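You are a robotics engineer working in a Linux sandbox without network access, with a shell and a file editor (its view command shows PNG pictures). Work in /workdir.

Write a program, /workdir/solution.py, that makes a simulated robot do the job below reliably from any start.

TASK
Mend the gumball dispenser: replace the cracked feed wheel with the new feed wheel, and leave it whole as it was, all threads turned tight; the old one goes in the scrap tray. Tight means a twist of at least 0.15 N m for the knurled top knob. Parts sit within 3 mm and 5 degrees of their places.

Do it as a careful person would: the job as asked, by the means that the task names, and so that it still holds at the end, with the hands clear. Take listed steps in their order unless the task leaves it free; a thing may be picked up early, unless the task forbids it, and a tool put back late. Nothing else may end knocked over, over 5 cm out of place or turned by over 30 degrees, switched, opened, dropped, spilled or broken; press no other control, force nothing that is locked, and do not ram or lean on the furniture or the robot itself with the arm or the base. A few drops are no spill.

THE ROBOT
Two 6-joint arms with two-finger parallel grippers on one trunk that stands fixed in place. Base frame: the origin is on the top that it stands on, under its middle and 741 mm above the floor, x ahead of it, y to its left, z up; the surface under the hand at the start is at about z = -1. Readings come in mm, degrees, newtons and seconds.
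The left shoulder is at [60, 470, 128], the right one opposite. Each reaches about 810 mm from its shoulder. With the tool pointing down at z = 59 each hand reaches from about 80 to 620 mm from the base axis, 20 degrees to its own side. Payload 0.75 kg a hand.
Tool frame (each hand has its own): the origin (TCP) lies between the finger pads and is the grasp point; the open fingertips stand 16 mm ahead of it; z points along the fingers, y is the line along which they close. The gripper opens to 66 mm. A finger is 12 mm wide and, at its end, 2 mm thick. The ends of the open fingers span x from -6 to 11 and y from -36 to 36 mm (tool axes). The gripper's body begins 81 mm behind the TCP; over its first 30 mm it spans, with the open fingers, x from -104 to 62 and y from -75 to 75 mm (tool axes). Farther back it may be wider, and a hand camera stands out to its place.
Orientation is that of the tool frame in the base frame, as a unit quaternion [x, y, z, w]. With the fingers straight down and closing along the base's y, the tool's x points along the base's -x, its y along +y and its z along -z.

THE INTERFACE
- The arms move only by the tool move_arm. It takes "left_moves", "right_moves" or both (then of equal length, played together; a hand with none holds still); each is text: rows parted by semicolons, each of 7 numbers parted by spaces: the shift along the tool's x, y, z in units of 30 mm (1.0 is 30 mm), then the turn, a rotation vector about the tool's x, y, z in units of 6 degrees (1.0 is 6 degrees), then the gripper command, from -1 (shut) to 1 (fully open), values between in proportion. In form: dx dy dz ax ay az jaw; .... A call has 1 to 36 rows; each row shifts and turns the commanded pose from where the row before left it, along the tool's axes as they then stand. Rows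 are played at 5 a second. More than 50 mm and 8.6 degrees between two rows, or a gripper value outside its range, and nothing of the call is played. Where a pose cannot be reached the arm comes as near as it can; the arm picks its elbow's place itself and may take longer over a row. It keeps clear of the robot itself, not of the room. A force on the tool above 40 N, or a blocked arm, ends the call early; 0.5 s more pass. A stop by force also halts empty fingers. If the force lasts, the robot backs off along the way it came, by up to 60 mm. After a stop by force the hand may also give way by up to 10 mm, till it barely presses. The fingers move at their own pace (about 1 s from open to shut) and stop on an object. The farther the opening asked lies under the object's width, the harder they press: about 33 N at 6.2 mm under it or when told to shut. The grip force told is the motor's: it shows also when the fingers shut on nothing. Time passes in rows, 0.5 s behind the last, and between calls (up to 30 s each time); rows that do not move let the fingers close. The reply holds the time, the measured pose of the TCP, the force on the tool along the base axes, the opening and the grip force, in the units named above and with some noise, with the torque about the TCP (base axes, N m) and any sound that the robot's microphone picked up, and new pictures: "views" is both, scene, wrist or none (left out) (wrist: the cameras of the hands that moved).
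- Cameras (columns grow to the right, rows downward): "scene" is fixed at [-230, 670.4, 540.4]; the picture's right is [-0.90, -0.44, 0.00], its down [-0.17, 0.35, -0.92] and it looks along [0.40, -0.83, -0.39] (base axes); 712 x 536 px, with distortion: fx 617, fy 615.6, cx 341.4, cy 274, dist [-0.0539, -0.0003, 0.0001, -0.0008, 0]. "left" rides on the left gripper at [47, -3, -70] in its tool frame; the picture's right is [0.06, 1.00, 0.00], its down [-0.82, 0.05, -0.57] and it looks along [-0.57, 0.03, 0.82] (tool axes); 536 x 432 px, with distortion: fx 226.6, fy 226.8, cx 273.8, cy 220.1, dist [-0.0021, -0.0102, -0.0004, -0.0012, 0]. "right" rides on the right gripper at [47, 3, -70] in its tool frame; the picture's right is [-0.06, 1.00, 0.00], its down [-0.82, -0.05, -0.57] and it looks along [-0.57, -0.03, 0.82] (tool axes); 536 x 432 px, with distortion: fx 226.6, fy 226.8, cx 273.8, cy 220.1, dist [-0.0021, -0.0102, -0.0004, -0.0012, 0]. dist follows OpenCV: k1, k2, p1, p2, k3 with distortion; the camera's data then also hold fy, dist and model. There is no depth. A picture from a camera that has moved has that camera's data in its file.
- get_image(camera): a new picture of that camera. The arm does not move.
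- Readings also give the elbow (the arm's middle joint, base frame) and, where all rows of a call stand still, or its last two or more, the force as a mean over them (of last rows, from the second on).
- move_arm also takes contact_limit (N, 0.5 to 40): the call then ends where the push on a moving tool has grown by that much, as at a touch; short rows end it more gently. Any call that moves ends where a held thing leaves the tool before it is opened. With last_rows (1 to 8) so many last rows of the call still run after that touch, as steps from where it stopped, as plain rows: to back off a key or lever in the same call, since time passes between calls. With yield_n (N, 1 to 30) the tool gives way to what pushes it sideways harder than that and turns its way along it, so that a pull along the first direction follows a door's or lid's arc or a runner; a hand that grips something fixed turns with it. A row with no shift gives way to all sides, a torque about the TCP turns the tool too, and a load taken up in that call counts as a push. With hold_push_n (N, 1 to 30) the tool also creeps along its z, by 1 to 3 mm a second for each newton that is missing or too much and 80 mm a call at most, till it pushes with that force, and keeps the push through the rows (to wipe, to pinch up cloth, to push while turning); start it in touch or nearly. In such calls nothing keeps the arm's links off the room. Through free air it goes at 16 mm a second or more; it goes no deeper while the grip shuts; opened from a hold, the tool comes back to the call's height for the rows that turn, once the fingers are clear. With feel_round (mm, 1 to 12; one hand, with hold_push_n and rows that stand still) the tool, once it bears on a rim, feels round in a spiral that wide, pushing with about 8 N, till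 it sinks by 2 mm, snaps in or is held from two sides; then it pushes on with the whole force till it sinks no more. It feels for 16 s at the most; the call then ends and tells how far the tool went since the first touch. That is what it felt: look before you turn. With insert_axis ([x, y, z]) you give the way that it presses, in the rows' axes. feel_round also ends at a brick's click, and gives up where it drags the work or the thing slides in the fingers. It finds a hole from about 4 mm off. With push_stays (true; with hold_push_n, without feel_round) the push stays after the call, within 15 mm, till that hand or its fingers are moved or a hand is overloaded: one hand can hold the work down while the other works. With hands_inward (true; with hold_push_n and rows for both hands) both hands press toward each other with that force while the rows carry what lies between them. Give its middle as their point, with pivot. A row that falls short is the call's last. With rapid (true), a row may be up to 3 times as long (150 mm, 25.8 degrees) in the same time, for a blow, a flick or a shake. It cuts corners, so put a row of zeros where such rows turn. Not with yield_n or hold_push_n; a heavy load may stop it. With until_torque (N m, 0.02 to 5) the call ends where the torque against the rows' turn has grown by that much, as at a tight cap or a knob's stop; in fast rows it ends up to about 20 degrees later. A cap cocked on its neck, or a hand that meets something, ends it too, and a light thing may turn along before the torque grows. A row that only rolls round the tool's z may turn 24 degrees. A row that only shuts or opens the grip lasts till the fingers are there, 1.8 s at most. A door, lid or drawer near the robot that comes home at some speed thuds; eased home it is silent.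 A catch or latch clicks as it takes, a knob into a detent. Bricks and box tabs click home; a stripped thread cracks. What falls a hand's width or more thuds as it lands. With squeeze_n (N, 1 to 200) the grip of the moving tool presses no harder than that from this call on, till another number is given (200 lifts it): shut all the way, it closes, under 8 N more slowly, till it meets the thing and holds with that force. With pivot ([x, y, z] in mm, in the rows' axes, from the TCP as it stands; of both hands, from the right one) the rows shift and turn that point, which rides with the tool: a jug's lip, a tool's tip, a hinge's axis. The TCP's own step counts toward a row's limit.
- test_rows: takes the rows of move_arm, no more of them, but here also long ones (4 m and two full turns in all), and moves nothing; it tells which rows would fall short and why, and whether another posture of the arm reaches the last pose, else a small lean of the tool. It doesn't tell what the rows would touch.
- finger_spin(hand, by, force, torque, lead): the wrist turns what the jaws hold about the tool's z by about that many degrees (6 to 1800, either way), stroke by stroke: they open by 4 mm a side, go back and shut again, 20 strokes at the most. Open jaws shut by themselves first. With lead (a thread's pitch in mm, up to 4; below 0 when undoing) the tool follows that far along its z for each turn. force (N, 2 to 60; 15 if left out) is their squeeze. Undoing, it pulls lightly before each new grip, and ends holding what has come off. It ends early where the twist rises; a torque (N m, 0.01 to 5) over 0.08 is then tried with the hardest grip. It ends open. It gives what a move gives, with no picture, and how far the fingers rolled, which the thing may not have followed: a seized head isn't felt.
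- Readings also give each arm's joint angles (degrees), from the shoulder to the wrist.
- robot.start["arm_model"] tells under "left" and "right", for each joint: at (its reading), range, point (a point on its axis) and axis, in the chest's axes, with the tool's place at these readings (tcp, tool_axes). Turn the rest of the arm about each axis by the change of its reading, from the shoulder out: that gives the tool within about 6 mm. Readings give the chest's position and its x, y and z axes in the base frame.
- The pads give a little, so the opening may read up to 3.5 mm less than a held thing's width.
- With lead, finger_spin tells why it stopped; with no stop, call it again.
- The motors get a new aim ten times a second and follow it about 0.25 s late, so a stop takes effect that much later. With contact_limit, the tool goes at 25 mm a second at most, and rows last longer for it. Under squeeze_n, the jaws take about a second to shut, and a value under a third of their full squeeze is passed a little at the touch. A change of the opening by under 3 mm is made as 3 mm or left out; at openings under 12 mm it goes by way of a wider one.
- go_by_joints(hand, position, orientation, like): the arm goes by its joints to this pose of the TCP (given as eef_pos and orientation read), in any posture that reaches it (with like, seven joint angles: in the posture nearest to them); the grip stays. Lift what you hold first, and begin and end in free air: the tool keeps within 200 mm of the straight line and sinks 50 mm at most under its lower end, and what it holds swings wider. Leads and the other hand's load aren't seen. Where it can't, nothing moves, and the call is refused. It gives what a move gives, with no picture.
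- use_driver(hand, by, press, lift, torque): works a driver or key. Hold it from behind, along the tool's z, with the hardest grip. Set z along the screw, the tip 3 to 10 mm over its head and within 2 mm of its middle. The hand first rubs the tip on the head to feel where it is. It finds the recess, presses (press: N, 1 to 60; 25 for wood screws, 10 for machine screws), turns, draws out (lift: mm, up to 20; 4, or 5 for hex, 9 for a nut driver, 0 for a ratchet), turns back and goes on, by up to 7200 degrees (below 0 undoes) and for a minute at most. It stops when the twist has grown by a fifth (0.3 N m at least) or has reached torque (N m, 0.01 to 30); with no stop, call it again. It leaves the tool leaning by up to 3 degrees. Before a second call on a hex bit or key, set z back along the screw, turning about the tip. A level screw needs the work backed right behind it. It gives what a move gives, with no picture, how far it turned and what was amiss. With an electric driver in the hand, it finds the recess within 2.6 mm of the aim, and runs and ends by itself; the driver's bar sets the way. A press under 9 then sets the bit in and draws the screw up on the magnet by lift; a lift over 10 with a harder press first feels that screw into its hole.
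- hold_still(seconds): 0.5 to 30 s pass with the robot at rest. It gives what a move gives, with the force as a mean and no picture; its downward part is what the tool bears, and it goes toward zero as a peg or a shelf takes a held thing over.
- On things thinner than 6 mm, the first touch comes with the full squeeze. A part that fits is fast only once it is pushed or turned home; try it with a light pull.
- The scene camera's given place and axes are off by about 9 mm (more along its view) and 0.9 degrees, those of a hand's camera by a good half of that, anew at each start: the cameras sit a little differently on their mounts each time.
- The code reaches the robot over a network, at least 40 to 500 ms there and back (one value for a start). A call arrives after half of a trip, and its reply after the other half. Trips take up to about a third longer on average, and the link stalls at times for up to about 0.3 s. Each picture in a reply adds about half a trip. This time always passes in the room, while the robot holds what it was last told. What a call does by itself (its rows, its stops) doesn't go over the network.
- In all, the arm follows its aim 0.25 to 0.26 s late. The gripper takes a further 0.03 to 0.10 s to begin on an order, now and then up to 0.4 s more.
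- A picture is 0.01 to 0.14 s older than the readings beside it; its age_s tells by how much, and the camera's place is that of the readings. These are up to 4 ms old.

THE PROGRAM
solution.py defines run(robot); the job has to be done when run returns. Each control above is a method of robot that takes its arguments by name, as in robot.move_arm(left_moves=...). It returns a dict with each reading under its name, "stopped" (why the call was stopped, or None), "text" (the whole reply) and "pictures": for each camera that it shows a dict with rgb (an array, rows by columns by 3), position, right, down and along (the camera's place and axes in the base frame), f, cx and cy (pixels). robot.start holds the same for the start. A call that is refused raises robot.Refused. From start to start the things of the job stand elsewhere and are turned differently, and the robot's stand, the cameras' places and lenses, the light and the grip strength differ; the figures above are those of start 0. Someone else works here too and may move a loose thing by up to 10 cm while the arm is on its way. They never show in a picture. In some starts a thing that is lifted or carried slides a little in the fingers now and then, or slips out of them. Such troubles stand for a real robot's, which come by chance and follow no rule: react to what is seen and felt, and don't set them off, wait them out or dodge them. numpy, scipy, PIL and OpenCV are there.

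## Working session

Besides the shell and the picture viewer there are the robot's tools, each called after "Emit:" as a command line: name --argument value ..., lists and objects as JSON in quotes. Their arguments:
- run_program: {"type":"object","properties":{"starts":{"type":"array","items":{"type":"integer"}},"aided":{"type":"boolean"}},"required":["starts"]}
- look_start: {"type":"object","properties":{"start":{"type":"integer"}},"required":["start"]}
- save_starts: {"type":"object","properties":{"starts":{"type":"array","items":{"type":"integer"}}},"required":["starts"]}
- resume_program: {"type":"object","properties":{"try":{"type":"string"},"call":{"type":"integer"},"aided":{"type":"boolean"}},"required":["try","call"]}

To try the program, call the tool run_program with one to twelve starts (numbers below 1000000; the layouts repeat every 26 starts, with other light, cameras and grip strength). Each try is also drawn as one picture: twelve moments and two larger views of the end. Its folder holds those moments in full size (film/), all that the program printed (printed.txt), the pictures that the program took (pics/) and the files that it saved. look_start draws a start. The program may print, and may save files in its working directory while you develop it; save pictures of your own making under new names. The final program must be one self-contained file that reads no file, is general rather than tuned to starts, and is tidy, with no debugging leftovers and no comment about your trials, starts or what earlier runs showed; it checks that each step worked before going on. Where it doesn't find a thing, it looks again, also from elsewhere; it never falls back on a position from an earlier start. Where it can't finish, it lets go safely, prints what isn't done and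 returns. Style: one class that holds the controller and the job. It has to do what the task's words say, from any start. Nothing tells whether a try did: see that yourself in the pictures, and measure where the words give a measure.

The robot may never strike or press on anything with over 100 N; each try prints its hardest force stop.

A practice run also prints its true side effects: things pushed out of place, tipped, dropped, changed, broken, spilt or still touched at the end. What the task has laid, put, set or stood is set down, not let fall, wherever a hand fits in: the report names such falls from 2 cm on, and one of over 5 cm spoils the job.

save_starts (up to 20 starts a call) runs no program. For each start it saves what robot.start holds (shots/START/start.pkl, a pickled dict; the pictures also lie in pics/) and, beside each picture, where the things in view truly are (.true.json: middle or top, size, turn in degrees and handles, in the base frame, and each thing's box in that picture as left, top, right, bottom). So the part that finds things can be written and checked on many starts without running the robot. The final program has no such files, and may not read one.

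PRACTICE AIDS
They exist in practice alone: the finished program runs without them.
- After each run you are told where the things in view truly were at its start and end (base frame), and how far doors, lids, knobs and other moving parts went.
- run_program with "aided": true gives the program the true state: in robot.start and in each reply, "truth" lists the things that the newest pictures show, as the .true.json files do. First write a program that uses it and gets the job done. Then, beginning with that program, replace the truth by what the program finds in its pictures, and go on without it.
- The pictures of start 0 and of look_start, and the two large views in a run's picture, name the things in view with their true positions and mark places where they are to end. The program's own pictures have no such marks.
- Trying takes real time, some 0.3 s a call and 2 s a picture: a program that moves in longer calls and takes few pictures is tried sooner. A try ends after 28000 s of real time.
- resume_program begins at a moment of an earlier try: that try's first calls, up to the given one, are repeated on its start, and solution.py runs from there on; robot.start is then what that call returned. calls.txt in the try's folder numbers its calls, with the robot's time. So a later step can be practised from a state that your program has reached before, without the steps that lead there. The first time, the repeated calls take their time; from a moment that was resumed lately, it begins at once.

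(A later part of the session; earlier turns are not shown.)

```bash
cd /workdir && cat > summ.py <<'E'
import json,pickle,numpy as np
for i in range(40):
    T={}
    for c in ['scene','left','right']:
        for t in json.load(open(f'shots/{i}/pics/000_{c}.true.json'))['things']:
            if 'centre' in t: T[t['name']]=t
    s=pickle.load(open(f'shots/{i}/start.pkl','rb'))
    print(i,'cam',s['pictures']['scene']['position'],s['pictures']['scene']['along'],s['pictures']['scene']['f'],s['pictures']['scene']['rgb'].shape,s['pictures']['left']['f'], 'L',s['left_eef_pos'],'R',s['right_eef_pos'])
    for n,t in T.items():
        print('    ',n,t['centre'],t['size'],t['yaw'],t['foot_top_z'])
E
python3 summ.py | head -330
```

```text
0 cam [-230.   670.4  540.4] [ 0.4026 -0.8261 -0.3944] 617.0 (536, 712, 3) 226.6 L [296.9, 194.1, 336.0] R [271.3, -102.6, 334.7]
     red machine base [160.0, -12.0, 113.0] [112.0, 117.0, 228.0] -114.0 [-1.0, 227.0]
     new feed wheel [148.0, -211.0, 14.0] [78.0, 78.0, 30.0] 23.0 [-1.0, 29.0]
     brush plate [162.0, -13.0, 104.0] [78.0, 78.0, 18.0] -114.0 [95.0, 113.0]
     gumball globe [162.0, -13.0, 141.0] [123.0, 123.0, 108.0] -114.0 [87.0, 195.0]
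     globe lid [162.0, -13.0, 204.0] [82.0, 82.0, 30.0] -114.0 [189.0, 219.0]
     knurled top knob [162.0, -13.0, 227.0] [29.0, 29.0, 18.0] -114.0 [218.0, 236.0]
     cracked feed wheel [162.0, -13.0, 102.0] [78.0, 78.0, 30.0] -114.0 [87.0, 117.0]
     scrap tray [202.0, 183.0, 13.0] [150.0, 120.0, 28.0] -117.0 [-1.0, 27.0]
     gumball refill jar [481.0, 355.0, 64.0] [96.0, 96.0, 130.0] -85.0 [-1.0, 129.0]
     leaflet [464.0, -333.0, 131.0] [420.0, 193.0, 265.0] -85.0 [-1.0, 264.0]
1 cam [-873.3 1410.6  658.2] [ 0.5934 -0.7643 -0.2523] 703.3 (536, 712, 3) 226.6 L [300.2, 469.7, 333.1] R [318.2, -379.2, 336.1]
     red machine base [77.0, -125.0, 113.0] [112.0, 117.0, 228.0] -79.0 [-2.0, 227.0]
     new feed wheel [147.0, -326.0, 13.0] [78.0, 78.0, 30.0] 142.0 [-2.0, 28.0]
     brush plate [79.0, -125.0, 103.0] [78.0, 78.0, 18.0] -79.0 [94.0, 112.0]
     gumball globe [79.0, -125.0, 140.0] [123.0, 123.0, 108.0] -79.0 [86.0, 194.0]
     globe lid [79.0, -125.0, 203.0] [82.0, 82.0, 30.0] -79.0 [188.0, 218.0]
     knurled top knob [79.0, -125.0, 227.0] [29.0, 29.0, 18.0] -79.0 [218.0, 236.0]
     leaflet [491.0, -390.0, 131.0] [420.0, 193.0, 265.0] -90.0 [-2.0, 264.0]
     gumball refill jar [460.0, 361.0, 63.0] [96.0, 96.0, 130.0] -86.0 [-2.0, 128.0]
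2 cam [-441.7  513.3  495.5] [ 0.7078 -0.62   -0.3385] 618.6 (536, 712, 3) 226.6 L [277.7, 87.8, 333.1] R [309.1, -174.1, 334.0]
     red machine base [283.0, -81.0, 111.0] [112.0, 117.0, 228.0] -120.0 [-3.0, 225.0]
     new feed wheel [127.0, -103.0, 12.0] [78.0, 78.0, 30.0] -23.0 [-3.0, 27.0]
     brush plate [285.0, -82.0, 102.0] [78.0, 78.0, 18.0] -120.0 [93.0, 111.0]
     gumball globe [285.0, -82.0, 139.0] [123.0, 123.0, 108.0] -120.0 [85.0, 193.0]
     globe lid [285.0, -82.0, 202.0] [82.0, 82.0, 30.0] -120.0 [187.0, 217.0]
     knurled top knob [285.0, -82.0, 226.0] [29.0, 29.0, 18.0] -120.0 [217.0, 235.0]
     cracked feed wheel [285.0, -82.0, 100.0] [78.0, 78.0, 30.0] -120.0 [85.0, 115.0]
     scrap tray [160.0, 164.0, 11.0] [150.0, 120.0, 28.0] -66.0 [-3.0, 25.0]
     leaflet [369.0, -481.0, 129.0] [420.0, 193.0, 265.0] -90.0 [-3.0, 262.0]
     gumball refill jar [493.0, 310.0, 62.0] [96.0, 96.0, 130.0] -91.0 [-3.0, 127.0]
3 cam [-462.7  764.2  633.4] [ 0.6384 -0.6484 -0.4147] 663.8 (536, 712, 3) 226.6 L [300.4, 470.3, 327.8] R [279.1, -312.6, 330.8]
     red machine base [173.0, -200.0, 107.0] [112.0, 117.0, 228.0] -83.0 [-7.0, 221.0]
     new feed wheel [-22.0, -304.0, 8.0] [78.0, 78.0, 30.0] 164.0 [-7.0, 23.0]
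     brush plate [175.0, -199.0, 98.0] [78.0, 78.0, 18.0] -83.0 [89.0, 107.0]
     gumball globe [175.0, -199.0, 135.0] [123.0, 123.0, 108.0] -83.0 [81.0, 189.0]
     globe lid [175.0, -199.0, 198.0] [82.0, 82.0, 30.0] -83.0 [183.0, 213.0]
     knurled top knob [175.0, -199.0, 222.0] [29.0, 29.0, 18.0] -83.0 [213.0, 231.0]
     cracked feed wheel [175.0, -199.0, 96.0] [78.0, 78.0, 30.0] -83.0 [81.0, 111.0]
     leaflet [409.0, -454.0, 126.0] [420.0, 193.0, 265.0] -90.0 [-7.0, 258.0]
     gumball refill jar [462.0, 259.0, 58.0] [96.0, 96.0, 130.0] -94.0 [-7.0, 123.0]
4 cam [-404.4  907.8  566.1] [ 0.4653 -0.8279 -0.3133] 703.3 (536, 712, 3) 226.6 L [276.2, 91.0, 333.4] R [267.8, -110.6, 334.2]
     red machine base [214.0, -30.0, 111.0] [112.0, 117.0, 228.0] -42.0 [-3.0, 225.0]
     new feed wheel [66.0, -308.0, 12.0] [78.0, 78.0, 30.0] 103.0 [-3.0, 27.0]
     brush plate [216.0, -28.0, 102.0] [78.0, 78.0, 18.0] -42.0 [93.0, 111.0]
     gumball globe [216.0, -28.0, 139.0] [123.0, 123.0, 108.0] -42.0 [85.0, 193.0]
     globe lid [216.0, -28.0, 202.0] [82.0, 82.0, 30.0] -42.0 [187.0, 217.0]
     knurled top knob [216.0, -28.0, 226.0] [29.0, 29.0, 18.0] -42.0 [217.0, 235.0]
     cracked feed wheel [216.0, -28.0, 100.0] [78.0, 78.0, 30.0] -42.0 [85.0, 115.0]
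     scrap tray [171.0, 157.0, 11.0] [150.0, 120.0, 28.0] -81.0 [-3.0, 25.0]
     gumball refill jar [433.0, 356.0, 62.0] [96.0, 96.0, 130.0] -84.0 [-3.0, 127.0]
     leaflet [465.0, -380.0, 130.0] [420.0, 193.0, 265.0] -91.0 [-3.0, 262.0]
5 cam [ -719.9 -1049.2   693.2] [ 0.647   0.6631 -0.3763] 703.3 (536, 712, 3) 226.6 L [259.3, 130.3, 329.9] R [267.7, -112.2, 329.6]
     red machine base [306.0, -23.0, 107.0] [112.0, 117.0, 228.0] -24.0 [-7.0, 221.0]
     new feed wheel [90.0, -284.0, 8.0] [78.0, 78.0, 30.0] -130.0 [-7.0, 23.0]
     brush plate [307.0, -21.0, 98.0] [78.0, 78.0, 18.0] -24.0 [89.0, 107.0]
     gumball globe [307.0, -21.0, 135.0] [123.0, 123.0, 108.0] -24.0 [81.0, 189.0]
     globe lid [307.0, -21.0, 198.0] [82.0, 82.0, 30.0] -24.0 [183.0, 213.0]
     knurled top knob [307.0, -21.0, 222.0] [29.0, 29.0, 18.0] -24.0 [213.0, 231.0]
     cracked feed wheel [307.0, -21.0, 96.0] [78.0, 78.0, 30.0] -24.0 [81.0, 111.0]
     scrap tray [61.0, 179.0, 7.0] [150.0, 120.0, 28.0] -110.0 [-7.0, 21.0]
     gumball refill jar [481.0, 346.0, 58.0] [96.0, 96.0, 130.0] -86.0 [-7.0, 123.0]
6 cam [-645.9  324.3  452.6] [ 0.887  -0.3809 -0.261 ] 699.4 (536, 712, 3) 226.6 L [257.9, 133.5, 331.0] R [300.7, -469.5, 325.9]
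     red machine base [246.0, -17.0, 109.0] [112.0, 117.0, 228.0] -97.0 [-5.0, 223.0]
     new feed wheel [177.0, -231.0, 10.0] [78.0, 78.0, 30.0] -24.0 [-5.0, 25.0]
     brush plate [249.0, -18.0, 100.0] [78.0, 78.0, 18.0] -97.0 [91.0, 109.0]
     gumball globe [249.0, -18.0, 137.0] [123.0, 123.0, 108.0] -97.0 [83.0, 191.0]
     globe lid [249.0, -18.0, 200.0] [82.0, 82.0, 30.0] -97.0 [185.0, 215.0]
     knurled top knob [249.0, -18.0, 224.0] [29.0, 29.0, 18.0] -97.0 [215.0, 233.0]
     cracked feed wheel [249.0, -18.0, 98.0] [78.0, 78.0, 30.0] -97.0 [83.0, 113.0]
     leaflet [417.0, -330.0, 127.0] [420.0, 193.0, 265.0] -72.0 [-5.0, 260.0]
     scrap tray [196.0, 234.0, 9.0] [150.0, 120.0, 28.0] -62.0 [-5.0, 23.0]
7 cam [-621.4  457.5  531.6] [ 0.8366 -0.4344 -0.3339] 703.3 (536, 712, 3) 226.6 L [284.9, 211.2, 335.6] R [300.5, -469.8, 325.4]
     red machine base [206.0, 12.0, 112.0] [112.0, 117.0, 228.0] -98.0 [-2.0, 226.0]
     new feed wheel [18.0, -196.0, 13.0] [78.0, 78.0, 30.0] -18.0 [-2.0, 28.0]
     brush plate [209.0, 12.0, 103.0] [78.0, 78.0, 18.0] -98.0 [94.0, 112.0]
     gumball globe [209.0, 12.0, 140.0] [123.0, 123.0, 108.0] -98.0 [86.0, 194.0]
     globe lid [209.0, 12.0, 203.0] [82.0, 82.0, 30.0] -98.0 [188.0, 218.0]
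     knurled top knob [209.0, 12.0, 227.0] [29.0, 29.0, 18.0] -98.0 [218.0, 236.0]
     cracked feed wheel [209.0, 12.0, 101.0] [78.0, 78.0, 30.0] -98.0 [86.0, 116.0]
     leaflet [395.0, -405.0, 130.0] [420.0, 193.0, 265.0] -79.0 [-2.0, 263.0]
     scrap tray [217.0, 298.0, 12.0] [150.0, 120.0, 28.0] -56.0 [-2.0, 26.0]
     gumball refill jar [525.0, 340.0, 63.0] [96.0, 96.0, 130.0] -94.0 [-2.0, 128.0]
8 cam [-438.2 1184.3  539.3] [ 0.5032 -0.8294 -0.2429] 703.3 (536, 712, 3) 226.6 L [300.5, 470.4, 326.0] R [282.9, -213.4, 329.0]
     red machine base [208.0, -100.0, 106.0] [112.0, 117.0, 228.0] -76.0 [-8.0, 220.0]
     new feed wheel [57.0, -246.0, 7.0] [78.0, 78.0, 30.0] -47.0 [-8.0, 22.0]
     brush plate [210.0, -99.0, 97.0] [78.0, 78.0, 18.0] -76.0 [88.0, 106.0]
     gumball globe [210.0, -99.0, 134.0] [123.0, 123.0, 108.0] -76.0 [80.0, 188.0]
     globe lid [210.0, -99.0, 197.0] [82.0, 82.0, 30.0] -76.0 [182.0, 212.0]
     knurled top knob [210.0, -99.0, 221.0] [29.0, 29.0, 18.0] -76.0 [212.0, 230.0]
     cracked feed wheel [210.0, -99.0, 95.0] [78.0, 78.0, 30.0] -76.0 [80.0, 110.0]
     gumball refill jar [493.0, 295.0, 57.0] [96.0, 96.0, 130.0] -91.0 [-8.0, 122.0]
     leaflet [404.0, -495.0, 125.0] [420.0, 193.0, 265.0] -101.0 [-8.0, 257.0]
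9 cam [-472.8 -941.5  567.4] [ 0.6671  0.6558 -0.3534] 595.6 (536, 712, 3) 226.6 L [274.5, 96.9, 332.6] R [304.7, -181.1, 333.3]
     red machine base [179.0, -71.0, 111.0] [112.0, 117.0, 228.0] -115.0 [-3.0, 225.0]
     new feed wheel [121.0, -207.0, 12.0] [78.0, 78.0, 30.0] -2.0 [-3.0, 27.0]
     brush plate [182.0, -72.0, 102.0] [78.0, 78.0, 18.0] -115.0 [93.0, 111.0]
     gumball globe [182.0, -72.0, 139.0] [123.0, 123.0, 108.0] -115.0 [85.0, 193.0]
     globe lid [182.0, -72.0, 202.0] [82.0, 82.0, 30.0] -115.0 [187.0, 217.0]
     knurled top knob [182.0, -72.0, 226.0] [29.0, 29.0, 18.0] -115.0 [217.0, 235.0]
     cracked feed wheel [182.0, -72.0, 100.0] [78.0, 78.0, 30.0] -115.0 [85.0, 115.0]
     scrap tray [183.0, 204.0, 11.0] [150.0, 120.0, 28.0] -105.0 [-3.0, 25.0]
     gumball refill jar [507.0, 254.0, 62.0] [96.0, 96.0, 130.0] -96.0 [-3.0, 127.0]
     leaflet [383.0, -546.0, 129.0] [420.0, 193.0, 265.0] -85.0 [-3.0, 262.0]
10 cam [-674.7  387.9  385.5] [ 0.8614 -0.4631 -0.2086] 670.0 (536, 712, 3) 226.6 L [261.9, 125.8, 331.5] R [278.0, -83.3, 330.3]
     red machine base [240.0, -18.0, 109.0] [112.0, 117.0, 228.0] -87.0 [-5.0, 223.0]
     new feed wheel [196.0, -300.0, 10.0] [78.0, 78.0, 30.0] -145.0 [-5.0, 25.0]
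     brush plate [243.0, -17.0, 100.0] [78.0, 78.0, 18.0] -87.0 [91.0, 109.0]
     gumball globe [243.0, -17.0, 137.0] [123.0, 123.0, 108.0] -87.0 [83.0, 191.0]
     globe lid [243.0, -17.0, 200.0] [82.0, 82.0, 30.0] -87.0 [185.0, 215.0]
     knurled top knob [243.0, -17.0, 223.0] [29.0, 29.0, 18.0] -87.0 [214.0, 232.0]
     cracked feed wheel [243.0, -17.0, 98.0] [78.0, 78.0, 30.0] -87.0 [83.0, 113.0]
     gumball refill jar [466.0, 333.0, 60.0] [96.0, 96.0, 130.0] -84.0 [-5.0, 125.0]
     scrap tray [51.0, 177.0, 9.0] [150.0, 120.0, 28.0] -84.0 [-5.0, 23.0]
11 cam [-594.7  638.6  596.9] [ 0.6651 -0.614  -0.4252] 695.6 (536, 712, 3) 226.6 L [274.2, 421.7, 336.6] R [300.6, -470.3, 325.9]
     red machine base [5.0, 134.0, 112.0] [112.0, 117.0, 228.0] -98.0 [-2.0, 227.0]
     new feed wheel [114.0, -179.0, 13.0] [78.0, 78.0, 30.0] -12.0 [-2.0, 28.0]
     brush plate [8.0, 134.0, 103.0] [78.0, 78.0, 18.0] -98.0 [94.0, 112.0]
     gumball globe [8.0, 134.0, 140.0] [123.0, 123.0, 108.0] -98.0 [86.0, 194.0]
     globe lid [8.0, 134.0, 203.0] [82.0, 82.0, 30.0] -98.0 [188.0, 218.0]
     knurled top knob [8.0, 134.0, 227.0] [29.0, 29.0, 18.0] -98.0 [218.0, 236.0]
     cracked feed wheel [8.0, 134.0, 101.0] [78.0, 78.0, 30.0] -98.0 [86.0, 116.0]
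     leaflet [310.0, -267.0, 131.0] [420.0, 193.0, 265.0] -84.0 [-2.0, 264.0]
     gumball refill jar [421.0, 487.0, 63.0] [96.0, 96.0, 130.0] -94.0 [-2.0, 128.0]
     scrap tray [52.0, 287.0, 12.0] [150.0, 120.0, 28.0] -98.0 [-2.0, 26.0]
12 cam [-397.5 -849.7  519.6] [ 0.5937  0.7389 -0.3186] 625.7 (536, 712, 3) 226.6 L [302.4, 185.9, 335.3] R [300.0, -470.0, 325.1]
     red machine base [182.0, -33.0, 113.0] [112.0, 117.0, 228.0] -101.0 [-1.0, 227.0]
     new feed wheel [121.0, -207.0, 14.0] [78.0, 78.0, 30.0] -174.0 [-1.0, 29.0]
     brush plate [185.0, -34.0, 104.0] [78.0, 78.0, 18.0] -101.0 [95.0, 113.0]
     gumball globe [185.0, -34.0, 141.0] [123.0, 123.0, 108.0] -101.0 [87.0, 195.0]
     globe lid [185.0, -34.0, 204.0] [82.0, 82.0, 30.0] -101.0 [189.0, 219.0]
     knurled top knob [185.0, -34.0, 227.0] [29.0, 29.0, 18.0] -101.0 [218.0, 236.0]
     cracked feed wheel [185.0, -34.0, 102.0] [78.0, 78.0, 30.0] -101.0 [87.0, 117.0]
     leaflet [401.0, -376.0, 131.0] [420.0, 193.0, 265.0] -93.0 [-1.0, 264.0]
     gumball refill jar [388.0, 304.0, 64.0] [96.0, 96.0, 130.0] -89.0 [-1.0, 129.0]
     scrap tray [134.0, 236.0, 13.0] [150.0, 120.0, 28.0] -99.0 [-1.0, 27.0]
13 cam [-205.7  704.   514.3] [ 0.3568 -0.8496 -0.3885] 574.7 (536, 712, 3) 226.6 L [300.8, 188.2, 332.9] R [300.0, -470.0, 326.3]
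     red machine base [178.0, -16.0, 110.0] [112.0, 117.0, 228.0] -71.0 [-4.0, 225.0]
     new feed wheel [70.0, -324.0, 11.0] [78.0, 78.0, 30.0] 136.0 [-4.0, 26.0]
     brush plate [180.0, -15.0, 101.0] [78.0, 78.0, 18.0] -71.0 [92.0, 110.0]
     gumball globe [180.0, -15.0, 138.0] [123.0, 123.0, 108.0] -71.0 [84.0, 192.0]
     globe lid [180.0, -15.0, 201.0] [82.0, 82.0, 30.0] -71.0 [186.0, 216.0]
     knurled top knob [180.0, -15.0, 225.0] [29.0, 29.0, 18.0] -71.0 [216.0, 234.0]
     cracked feed wheel [180.0, -15.0, 99.0] [78.0, 78.0, 30.0] -71.0 [84.0, 114.0]
     leaflet [417.0, -404.0, 129.0] [420.0, 193.0, 265.0] -95.0 [-4.0, 262.0]
     gumball refill jar [410.0, 371.0, 61.0] [96.0, 96.0, 130.0] -88.0 [-4.0, 126.0]
     scrap tray [131.0, 202.0, 10.0] [150.0, 120.0, 28.0] -50.0 [-4.0, 24.0]
14 cam [-1501.6  1415.    627.6] [ 0.7773 -0.603  -0.1793] 703.3 (536, 712, 3) 226.6 L [299.7, 470.4, 327.5] R [268.7, -231.5, 331.4]
     red machine base [261.0, -152.0, 108.0] [112.0, 117.0, 228.0] -131.0 [-6.0, 222.0]
     new feed wheel [115.0, -278.0, 9.0] [78.0, 78.0, 30.0] -111.0 [-6.0, 24.0]
     brush plate [263.0, -153.0, 99.0] [78.0, 78.0, 18.0] -131.0 [90.0, 108.0]
     gumball globe [263.0, -153.0, 136.0] [123.0, 123.0, 108.0] -131.0 [82.0, 190.0]
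     globe lid [263.0, -153.0, 199.0] [82.0, 82.0, 30.0] -131.0 [184.0, 214.0]
     knurled top knob [263.0, -153.0, 223.0] [29.0, 29.0, 18.0] -131.0 [214.0, 232.0]
     cracked feed wheel [263.0, -153.0, 97.0] [78.0, 78.0, 30.0] -131.0 [82.0, 112.0]
     gumball refill jar [459.0, 382.0, 59.0] [96.0, 96.0, 130.0] -83.0 [-6.0, 124.0]
     leaflet [510.0, -389.0, 126.0] [420.0, 193.0, 265.0] -81.0 [-6.0, 259.0]
15 cam [-322.8  582.2  583. ] [ 0.6088 -0.6543 -0.4485] 600.1 (536, 712, 3) 226.6 L [262.5, 125.4, 326.5] R [276.5, -90.2, 326.8]
     red machine base [278.0, -35.0, 104.0] [112.0, 117.0, 228.0] -130.0 [-10.0, 218.0]
     new feed wheel [57.0, -157.0, 5.0] [78.0, 78.0, 30.0] 21.0 [-10.0, 20.0]
     brush plate [280.0, -36.0, 95.0] [78.0, 78.0, 18.0] -130.0 [86.0, 104.0]
     gumball globe [280.0, -36.0, 132.0] [123.0, 123.0, 108.0] -130.0 [78.0, 186.0]
     globe lid [280.0, -36.0, 195.0] [82.0, 82.0, 30.0] -130.0 [180.0, 210.0]
     knurled top knob [280.0, -36.0, 219.0] [29.0, 29.0, 18.0] -130.0 [210.0, 228.0]
     cracked feed wheel [280.0, -36.0, 93.0] [78.0, 78.0, 30.0] -130.0 [78.0, 108.0]
     scrap tray [205.0, 230.0, 4.0] [150.0, 120.0, 28.0] -76.0 [-10.0, 18.0]
     gumball refill jar [470.0, 365.0, 55.0] [96.0, 96.0, 130.0] -84.0 [-10.0, 120.0]
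16 cam [-921.4 1267.   739.4] [ 0.6575 -0.6925 -0.297 ] 703.3 (536, 712, 3) 226.6 L [300.1, 469.7, 331.4] R [273.9, -224.8, 333.9]
     red machine base [143.0, -92.0, 110.0] [112.0, 117.0, 228.0] -25.0 [-4.0, 224.0]
     new feed wheel [196.0, -245.0, 11.0] [78.0, 78.0, 30.0] 107.0 [-4.0, 26.0]
     brush plate [144.0, -90.0, 101.0] [78.0, 78.0, 18.0] -25.0 [92.0, 110.0]
     gumball globe [144.0, -90.0, 138.0] [123.0, 123.0, 108.0] -25.0 [84.0, 192.0]
     globe lid [144.0, -90.0, 201.0] [82.0, 82.0, 30.0] -25.0 [186.0, 216.0]
     knurled top knob [144.0, -90.0, 225.0] [29.0, 29.0, 18.0] -25.0 [216.0, 234.0]
     cracked feed wheel [144.0, -90.0, 99.0] [78.0, 78.0, 30.0] -25.0 [84.0, 114.0]
     gumball refill jar [445.0, 371.0, 61.0] [96.0, 96.0, 130.0] -85.0 [-4.0, 126.0]
     leaflet [395.0, -420.0, 129.0] [420.0, 193.0, 265.0] -83.0 [-4.0, 261.0]
17 cam [-1014.4   675.2   645.1] [ 0.8016 -0.5035 -0.3223] 703.3 (536, 712, 3) 226.6 L [299.7, 470.4, 326.6] R [271.5, -318.7, 329.5]
     red machine base [144.0, -116.0, 107.0] [112.0, 117.0, 228.0] -80.0 [-7.0, 221.0]
     new feed wheel [108.0, -312.0, 8.0] [78.0, 78.0, 30.0] -125.0 [-7.0, 23.0]
     brush plate [146.0, -115.0, 98.0] [78.0, 78.0, 18.0] -80.0 [89.0, 107.0]
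     gumball globe [146.0, -115.0, 135.0] [123.0, 123.0, 108.0] -80.0 [81.0, 189.0]
     globe lid [146.0, -115.0, 198.0] [82.0, 82.0, 30.0] -80.0 [183.0, 213.0]
     knurled top knob [146.0, -115.0, 221.0] [29.0, 29.0, 18.0] -80.0 [212.0, 230.0]
     gumball refill jar [418.0, 333.0, 58.0] [96.0, 96.0, 130.0] -84.0 [-7.0, 123.0]
     leaflet [458.0, -469.0, 125.0] [420.0, 193.0, 265.0] -76.0 [-7.0, 258.0]
18 cam [-199.1  702.1  404.8] [ 0.4298 -0.8744 -0.2252] 659.5 (536, 712, 3) 226.6 L [272.1, 102.9, 332.8] R [258.4, -132.6, 333.7]
     red machine base [274.0, -73.0, 111.0] [112.0, 117.0, 228.0] -106.0 [-3.0, 225.0]
     new feed wheel [35.0, -231.0, 12.0] [78.0, 78.0, 30.0] -123.0 [-3.0, 27.0]
     brush plate [276.0, -73.0, 102.0] [78.0, 78.0, 18.0] -106.0 [93.0, 111.0]
     gumball globe [276.0, -73.0, 139.0] [123.0, 123.0, 108.0] -106.0 [85.0, 193.0]
     globe lid [276.0, -73.0, 202.0] [82.0, 82.0, 30.0] -106.0 [187.0, 217.0]
     knurled top knob [276.0, -73.0, 226.0] [29.0, 29.0, 18.0] -106.0 [217.0, 235.0]
     cracked feed wheel [276.0, -73.0, 100.0] [78.0, 78.0, 30.0] -106.0 [85.0, 115.0]
     scrap tray [244.0, 199.0, 11.0] [150.0, 120.0, 28.0] -86.0 [-3.0, 25.0]
     gumball refill jar [504.0, 295.0, 62.0] [96.0, 96.0, 130.0] -94.0 [-3.0, 127.0]
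19 cam [-561.8  437.5  505.5] [ 0.7669 -0.5451 -0.3386] 647.5 (536, 712, 3) 226.6 L [271.9, 102.7, 333.1] R [267.1, -113.5, 332.9]
     red machine base [169.0, -33.0, 111.0] [112.0, 117.0, 228.0] -168.0 [-4.0, 225.0]
     new feed wheel [69.0, -279.0, 11.0] [78.0, 78.0, 30.0] -141.0 [-4.0, 26.0]
     brush plate [170.0, -35.0, 101.0] [78.0, 78.0, 18.0] -168.0 [92.0, 110.0]
     gumball globe [170.0, -35.0, 138.0] [123.0, 123.0, 108.0] -168.0 [84.0, 192.0]
     globe lid [170.0, -35.0, 201.0] [82.0, 82.0, 30.0] -168.0 [186.0, 216.0]
     knurled top knob [170.0, -35.0, 225.0] [29.0, 29.0, 18.0] -168.0 [216.0, 234.0]
     cracked feed wheel [170.0, -35.0, 99.0] [78.0, 78.0, 30.0] -168.0 [84.0, 114.0]
     leaflet [428.0, -331.0, 129.0] [420.0, 193.0, 265.0] -77.0 [-4.0, 262.0]
     scrap tray [97.0, 155.0, 10.0] [150.0, 120.0, 28.0] -92.0 [-4.0, 24.0]
     gumball refill jar [493.0, 361.0, 61.0] [96.0, 96.0, 130.0] -89.0 [-4.0, 126.0]
20 cam [-930.1 1302.4  898.4] [ 0.6195 -0.6854 -0.3827] 703.3 (536, 712, 3) 226.6 L [300.5, 470.5, 354.1] R [278.5, -345.1, 357.4]
     red machine base [130.0, -150.0, 112.0] [112.0, 117.0, 228.0] -68.0 [-2.0, 227.0]
     new feed wheel [220.0, -314.0, 13.0] [78.0, 78.0, 30.0] 78.0 [-2.0, 28.0]
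     brush plate [132.0, -149.0, 103.0] [78.0, 78.0, 18.0] -68.0 [94.0, 112.0]
     gumball globe [132.0, -149.0, 140.0] [123.0, 123.0, 108.0] -68.0 [86.0, 194.0]
     globe lid [132.0, -149.0, 203.0] [82.0, 82.0, 30.0] -68.0 [188.0, 218.0]
     knurled top knob [132.0, -149.0, 227.0] [29.0, 29.0, 18.0] -68.0 [218.0, 236.0]
     cracked feed wheel [132.0, -149.0, 101.0] [78.0, 78.0, 30.0] -68.0 [86.0, 116.0]
     leaflet [455.0, -412.0, 131.0] [420.0, 193.0, 265.0] -83.0 [-2.0, 264.0]
     gumball refill jar [482.0, 360.0, 63.0] [96.0, 96.0, 130.0] -91.0 [-2.0, 128.0]
21 cam [-414.2 -888.3  531.7] [ 0.5243  0.7852 -0.3295] 608.4 (536, 712, 3) 226.6 L [261.4, 126.9, 335.1] R [256.9, -134.9, 335.0]
     red machine base [181.0, -45.0, 113.0] [112.0, 117.0, 228.0] -42.0 [-1.0, 227.0]
     new feed wheel [65.0, -264.0, 14.0] [78.0, 78.0, 30.0] 47.0 [-1.0, 29.0]
     brush plate [182.0, -44.0, 104.0] [78.0, 78.0, 18.0] -42.0 [95.0, 113.0]
     gumball globe [182.0, -44.0, 141.0] [123.0, 123.0, 108.0] -42.0 [87.0, 195.0]
     globe lid [182.0, -44.0, 204.0] [82.0, 82.0, 30.0] -42.0 [189.0, 219.0]
     knurled top knob [182.0, -44.0, 228.0] [29.0, 29.0, 18.0] -42.0 [219.0, 237.0]
     cracked feed wheel [182.0, -44.0, 102.0] [78.0, 78.0, 30.0] -42.0 [87.0, 117.0]
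     leaflet [343.0, -351.0, 131.0] [420.0, 193.0, 265.0] -86.0 [-1.0, 264.0]
     gumball refill jar [403.0, 366.0, 64.0] [96.0, 96.0, 130.0] -86.0 [-1.0, 129.0]
     scrap tray [-1.0, 209.0, 13.0] [150.0, 120.0, 28.0] -69.0 [-1.0, 27.0]
22 cam [-941.7  458.   699.6] [ 0.8479 -0.3645 -0.385 ] 703.3 (536, 712, 3) 226.6 L [271.7, 228.4, 352.5] R [300.0, -470.4, 325.8]
     red machine base [213.0, 36.0, 108.0] [112.0, 117.0, 228.0] -15.0 [-6.0, 222.0]
     new feed wheel [110.0, -149.0, 9.0] [78.0, 78.0, 30.0] -80.0 [-6.0, 24.0]
     brush plate [213.0, 39.0, 99.0] [78.0, 78.0, 18.0] -15.0 [90.0, 108.0]
     gumball globe [213.0, 39.0, 136.0] [123.0, 123.0, 108.0] -15.0 [82.0, 190.0]
     globe lid [213.0, 39.0, 199.0] [82.0, 82.0, 30.0] -15.0 [184.0, 214.0]
     knurled top knob [213.0, 39.0, 223.0] [29.0, 29.0, 18.0] -15.0 [214.0, 232.0]
     cracked feed wheel [213.0, 39.0, 97.0] [78.0, 78.0, 30.0] -15.0 [82.0, 112.0]
     leaflet [445.0, -304.0, 126.0] [420.0, 193.0, 265.0] -66.0 [-6.0, 259.0]
     scrap tray [157.0, 280.0, 8.0] [150.0, 120.0, 28.0] -45.0 [-6.0, 22.0]
     gumball refill jar [417.0, 433.0, 59.0] [96.0, 96.0, 130.0] -83.0 [-6.0, 124.0]
23 cam [-875.6  637.8  696.2] [ 0.778  -0.5048 -0.3741] 703.3 (536, 712, 3) 226.6 L [260.0, 131.1, 330.4] R [268.8, -109.3, 329.8]
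     red machine base [165.0, -59.0, 108.0] [112.0, 117.0, 228.0] -19.0 [-6.0, 222.0]
     new feed wheel [20.0, -240.0, 9.0] [78.0, 78.0, 30.0] -144.0 [-6.0, 24.0]
     brush plate [166.0, -57.0, 99.0] [78.0, 78.0, 18.0] -19.0 [90.0, 108.0]
     gumball globe [166.0, -57.0, 136.0] [123.0, 123.0, 108.0] -19.0 [82.0, 190.0]
     globe lid [166.0, -57.0, 199.0] [82.0, 82.0, 30.0] -19.0 [184.0, 214.0]
     knurled top knob [166.0, -57.0, 223.0] [29.0, 29.0, 18.0] -19.0 [214.0, 232.0]
     cracked feed wheel [166.0, -57.0, 97.0] [78.0, 78.0, 30.0] -19.0 [82.0, 112.0]
     scrap tray [207.0, 265.0, 8.0] [150.0, 120.0, 28.0] -121.0 [-6.0, 22.0]
     leaflet [366.0, -404.0, 126.0] [420.0, 193.0, 265.0] -79.0 [-6.0, 259.0]
     gumball refill jar [534.0, 303.0, 59.0] [96.0, 96.0, 130.0] -94.0 [-6.0, 124.0]
24 cam [-397.6 1018.3  587.1] [ 0.4009 -0.8574 -0.3228] 703.3 (536, 712, 3) 226.6 L [256.4, 137.3, 329.8] R [300.6, -470.2, 326.1]
     red machine base [167.0, -14.0, 108.0] [112.0, 117.0, 228.0] -151.0 [-6.0, 222.0]
     new feed wheel [91.0, -213.0, 9.0] [78.0, 78.0, 30.0] -160.0 [-6.0, 24.0]
     brush plate [168.0, -16.0, 99.0] [78.0, 78.0, 18.0] -151.0 [90.0, 108.0]
     gumball globe [168.0, -16.0, 136.0] [123.0, 123.0, 108.0] -151.0 [82.0, 190.0]
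     globe lid [168.0, -16.0, 199.0] [82.0, 82.0, 30.0] -151.0 [184.0, 214.0]
     knurled top knob [168.0, -16.0, 223.0] [29.0, 29.0, 18.0] -151.0 [214.0, 232.0]
     cracked feed wheel [168.0, -16.0, 97.0] [78.0, 78.0, 30.0] -151.0 [82.0, 112.0]
     leaflet [544.0, -430.0, 126.0] [420.0, 193.0, 265.0] -90.0 [-6.0, 259.0]
     scrap tray [88.0, 181.0, 8.0] [150.0, 120.0, 28.0] -81.0 [-6.0, 22.0]
     gumball refill jar [514.0, 316.0, 59.0] [96.0, 96.0, 130.0] -91.0 [-6.0, 124.0]
25 cam [-360.1 -917.8  502.3] [ 0.601   0.7414 -0.2984] 608.4 (536, 712, 3) 226.6 L [300.7, 470.6, 333.4] R [262.5, -124.0, 334.6]
     red machine base [240.0, -71.0, 112.0] [112.0, 117.0, 228.0] -117.0 [-2.0, 226.0]
     new feed wheel [80.0, -129.0, 13.0] [78.0, 78.0, 30.0] 89.0 [-2.0, 28.0]
     brush plate [242.0, -72.0, 103.0] [78.0, 78.0, 18.0] -117.0 [94.0, 112.0]
     gumball globe [242.0, -72.0, 140.0] [123.0, 123.0, 108.0] -117.0 [86.0, 194.0]
     globe lid [242.0, -72.0, 203.0] [82.0, 82.0, 30.0] -117.0 [188.0, 218.0]
     knurled top knob [242.0, -72.0, 227.0] [29.0, 29.0, 18.0] -117.0 [218.0, 236.0]
     cracked feed wheel [242.0, -72.0, 101.0] [78.0, 78.0, 30.0] -117.0 [86.0, 116.0]
     gumball refill jar [461.0, 366.0, 63.0] [96.0, 96.0, 130.0] -86.0 [-2.0, 128.0]
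     scrap tray [192.0, 265.0, 12.0] [150.0, 120.0, 28.0] -65.0 [-2.0, 26.0]
26 cam [-435.3  550.4  511.8] [ 0.7033 -0.6221 -0.3442] 660.4 (536, 712, 3) 226.6 L [262.9, 123.8, 331.7] R [275.2, -92.0, 331.0]
     red machine base [160.0, -12.0, 109.0] [112.0, 117.0, 228.0] -114.0 [-5.0, 223.0]
     new feed wheel [148.0, -211.0, 10.0] [78.0, 78.0, 30.0] 23.0 [-5.0, 25.0]
     brush plate [162.0, -13.0, 100.0] [78.0, 78.0, 18.0] -114.0 [91.0, 109.0]
     gumball globe [162.0, -13.0, 137.0] [123.0, 123.0, 108.0] -114.0 [83.0, 191.0]
     globe lid [162.0, -13.0, 200.0] [82.0, 82.0, 30.0] -114.0 [185.0, 215.0]
     knurled top knob [162.0, -13.0, 224.0] [29.0, 29.0, 18.0] -114.0 [215.0, 233.0]
     cracked feed wheel [162.0, -13.0, 98.0] [78.0, 78.0, 30.0] -114.0 [83.0, 113.0]
     scrap tray [202.0, 184.0, 9.0] [150.0, 120.0, 28.0] -117.0 [-5.0, 23.0]
     leaflet [464.0, -333.0, 128.0] [420.0, 193.0, 265.0] -85.0 [-5.0, 260.0]
     gumball refill jar [481.0, 355.0, 60.0] [96.0, 96.0, 130.0] -85.0 [-5.0, 125.0]
27 cam [-712.9 1060.8  523.2] [ 0.6513 -0.7231 -0.2301] 703.3 (536, 712, 3) 226.6 L [300.1, 469.7, 325.5] R [263.1, -381.5, 376.6]
     red machine base [77.0, -125.0, 112.0] [112.0, 117.0, 228.0] -79.0 [-2.0, 227.0]
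     new feed wheel [147.0, -326.0, 13.0] [78.0, 78.0, 30.0] 142.0 [-2.0, 28.0]
     brush plate [79.0, -125.0, 103.0] [78.0, 78.0, 18.0] -79.0 [94.0, 112.0]
     gumball globe [79.0, -125.0, 140.0] [123.0, 123.0, 108.0] -79.0 [86.0, 194.0]
     globe lid [79.0, -125.0, 203.0] [82.0, 82.0, 30.0] -79.0 [188.0, 218.0]
     knurled top knob [79.0, -125.0, 227.0] [29.0, 29.0, 18.0] -79.0 [218.0, 236.0]
     gumball refill jar [460.0, 361.0, 63.0] [96.0, 96.0, 130.0] -86.0 [-2.0, 128.0]
     leaflet [491.0, -390.0, 131.0] [420.0, 193.0, 265.0] -90.0 [-2.0, 264.0]
28 cam [-736.9  957.5  572.3] [ 0.7236 -0.638  -0.2634] 703.3 (536, 712, 3) 226.6 L [300.3, 469.8, 329.1] R [259.6, -130.3, 332.0]
     red machine base [283.0, -81.0, 109.0] [112.0, 117.0, 228.0] -120.0 [-5.0, 223.0]
     new feed wheel [127.0, -103.0, 10.0] [78.0, 78.0, 30.0] -23.0 [-5.0, 25.0]
     brush plate [285.0, -82.0, 100.0] [78.0, 78.0, 18.0] -120.0 [91.0, 109.0]
     gumball globe [285.0, -82.0, 137.0] [123.0, 123.0, 108.0] -120.0 [83.0, 191.0]
     globe lid [285.0, -82.0, 200.0] [82.0, 82.0, 30.0] -120.0 [185.0, 215.0]
     knurled top knob [285.0, -82.0, 224.0] [29.0, 29.0, 18.0] -120.0 [215.0, 233.0]
     cracked feed wheel [285.0, -82.0, 98.0] [78.0, 78.0, 30.0] -120.0 [83.0, 113.0]
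     gumball refill jar [493.0, 310.0, 60.0] [96.0, 96.0, 130.0] -91.0 [-5.0, 125.0]
     leaflet [369.0, -481.0, 128.0] [420.0, 193.0, 265.0] -90.0 [-5.0, 260.0]
29 cam [-1640.6  2221.5   768.7] [ 0.6269 -0.7551 -0.1922] 703.3 (536, 712, 3) 226.6 L [299.9, 470.6, 325.5] R [330.3, -463.9, 328.3]
     red machine base [173.0, -200.0, 105.0] [112.0, 117.0, 228.0] -83.0 [-9.0, 219.0]
     new feed wheel [-22.0, -304.0, 6.0] [78.0, 78.0, 30.0] 164.0 [-9.0, 21.0]
     brush plate [176.0, -199.0, 96.0] [78.0, 78.0, 18.0] -83.0 [87.0, 105.0]
     gumball globe [176.0, -199.0, 133.0] [123.0, 123.0, 108.0] -83.0 [79.0, 187.0]
     globe lid [176.0, -199.0, 196.0] [82.0, 82.0, 30.0] -83.0 [181.0, 211.0]
     knurled top knob [176.0, -199.0, 219.0] [29.0, 29.0, 18.0] -83.0 [210.0, 228.0]
     leaflet [409.0, -454.0, 123.0] [420.0, 193.0, 265.0] -90.0 [-9.0, 256.0]
     gumball refill jar [462.0, 260.0, 56.0] [96.0, 96.0, 130.0] -94.0 [-9.0, 121.0]
30 cam [-399.1  501.   490.1] [ 0.6718 -0.6559 -0.3443] 603.8 (536, 712, 3) 226.6 L [275.9, 91.7, 331.8] R [271.6, -101.0, 332.3]
     red machine base [214.0, -30.0, 110.0] [112.0, 117.0, 228.0] -42.0 [-5.0, 224.0]
     new feed wheel [66.0, -308.0, 10.0] [78.0, 78.0, 30.0] 103.0 [-5.0, 25.0]
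     brush plate [216.0, -28.0, 100.0] [78.0, 78.0, 18.0] -42.0 [91.0, 109.0]
     gumball globe [216.0, -28.0, 137.0] [123.0, 123.0, 108.0] -42.0 [83.0, 191.0]
     globe lid [216.0, -28.0, 200.0] [82.0, 82.0, 30.0] -42.0 [185.0, 215.0]
     knurled top knob [216.0, -28.0, 224.0] [29.0, 29.0, 18.0] -42.0 [215.0, 233.0]
     cracked feed wheel [216.0, -28.0, 98.0] [78.0, 78.0, 30.0] -42.0 [83.0, 113.0]
     scrap tray [171.0, 157.0, 9.0] [150.0, 120.0, 28.0] -81.0 [-5.0, 23.0]
     gumball refill jar [433.0, 356.0, 60.0] [96.0, 96.0, 130.0] -84.0 [-5.0, 125.0]
     leaflet [465.0, -380.0, 128.0] [420.0, 193.0, 265.0] -91.0 [-5.0, 261.0]
31 cam [-602.3  810.7  719.9] [ 0.5927 -0.6756 -0.4386] 703.3 (536, 712, 3) 226.6 L [258.8, 132.2, 330.7] R [267.1, -113.2, 331.0]
     red machine base [306.0, -23.0, 108.0] [112.0, 117.0, 228.0] -24.0 [-6.0, 222.0]
     new feed wheel [90.0, -284.0, 9.0] [78.0, 78.0, 30.0] -130.0 [-6.0, 24.0]
     brush plate [307.0, -21.0, 99.0] [78.0, 78.0, 18.0] -24.0 [90.0, 108.0]
     gumball globe [307.0, -21.0, 136.0] [123.0, 123.0, 108.0] -24.0 [82.0, 190.0]
     globe lid [307.0, -21.0, 199.0] [82.0, 82.0, 30.0] -24.0 [184.0, 214.0]
     knurled top knob [307.0, -21.0, 223.0] [29.0, 29.0, 18.0] -24.0 [214.0, 232.0]
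     cracked feed wheel [307.0, -21.0, 97.0] [78.0, 78.0, 30.0] -24.0 [82.0, 112.0]
     scrap tray [61.0, 179.0, 8.0] [150.0, 120.0, 28.0] -110.0 [-6.0, 22.0]Exception ignored on flushing sys.stdout:
BrokenPipeError: [Errno 32] Broken pipe
```

```bash
cd /workdir && python3 -c "
import pickle,numpy as np,cv2
ims=[]
for i in range(12):
    s=pickle.load(open(f'shots/{i}/start.pkl','rb'))
    ims.append(cv2.resize(s['pictures']['scene']['rgb'],(534,402)))
m=np.vstack([np.hstack(ims[r*3:r*3+3]) for r in range(4)])
cv2.imwrite('/tmp/m.png',m[:,:,::-1])
s=pickle.load(open(f'shots/0/start.pkl','rb'))
im=s['pictures']['scene']['rgb'][120:430,130:400]
cv2.imwrite('/tmp/c.png',cv2.resize(im,None,fx=4,fy=4,interpolation=cv2.INTER_CUBIC)[:,:,::-1])
"
```

```text
(no output)
```

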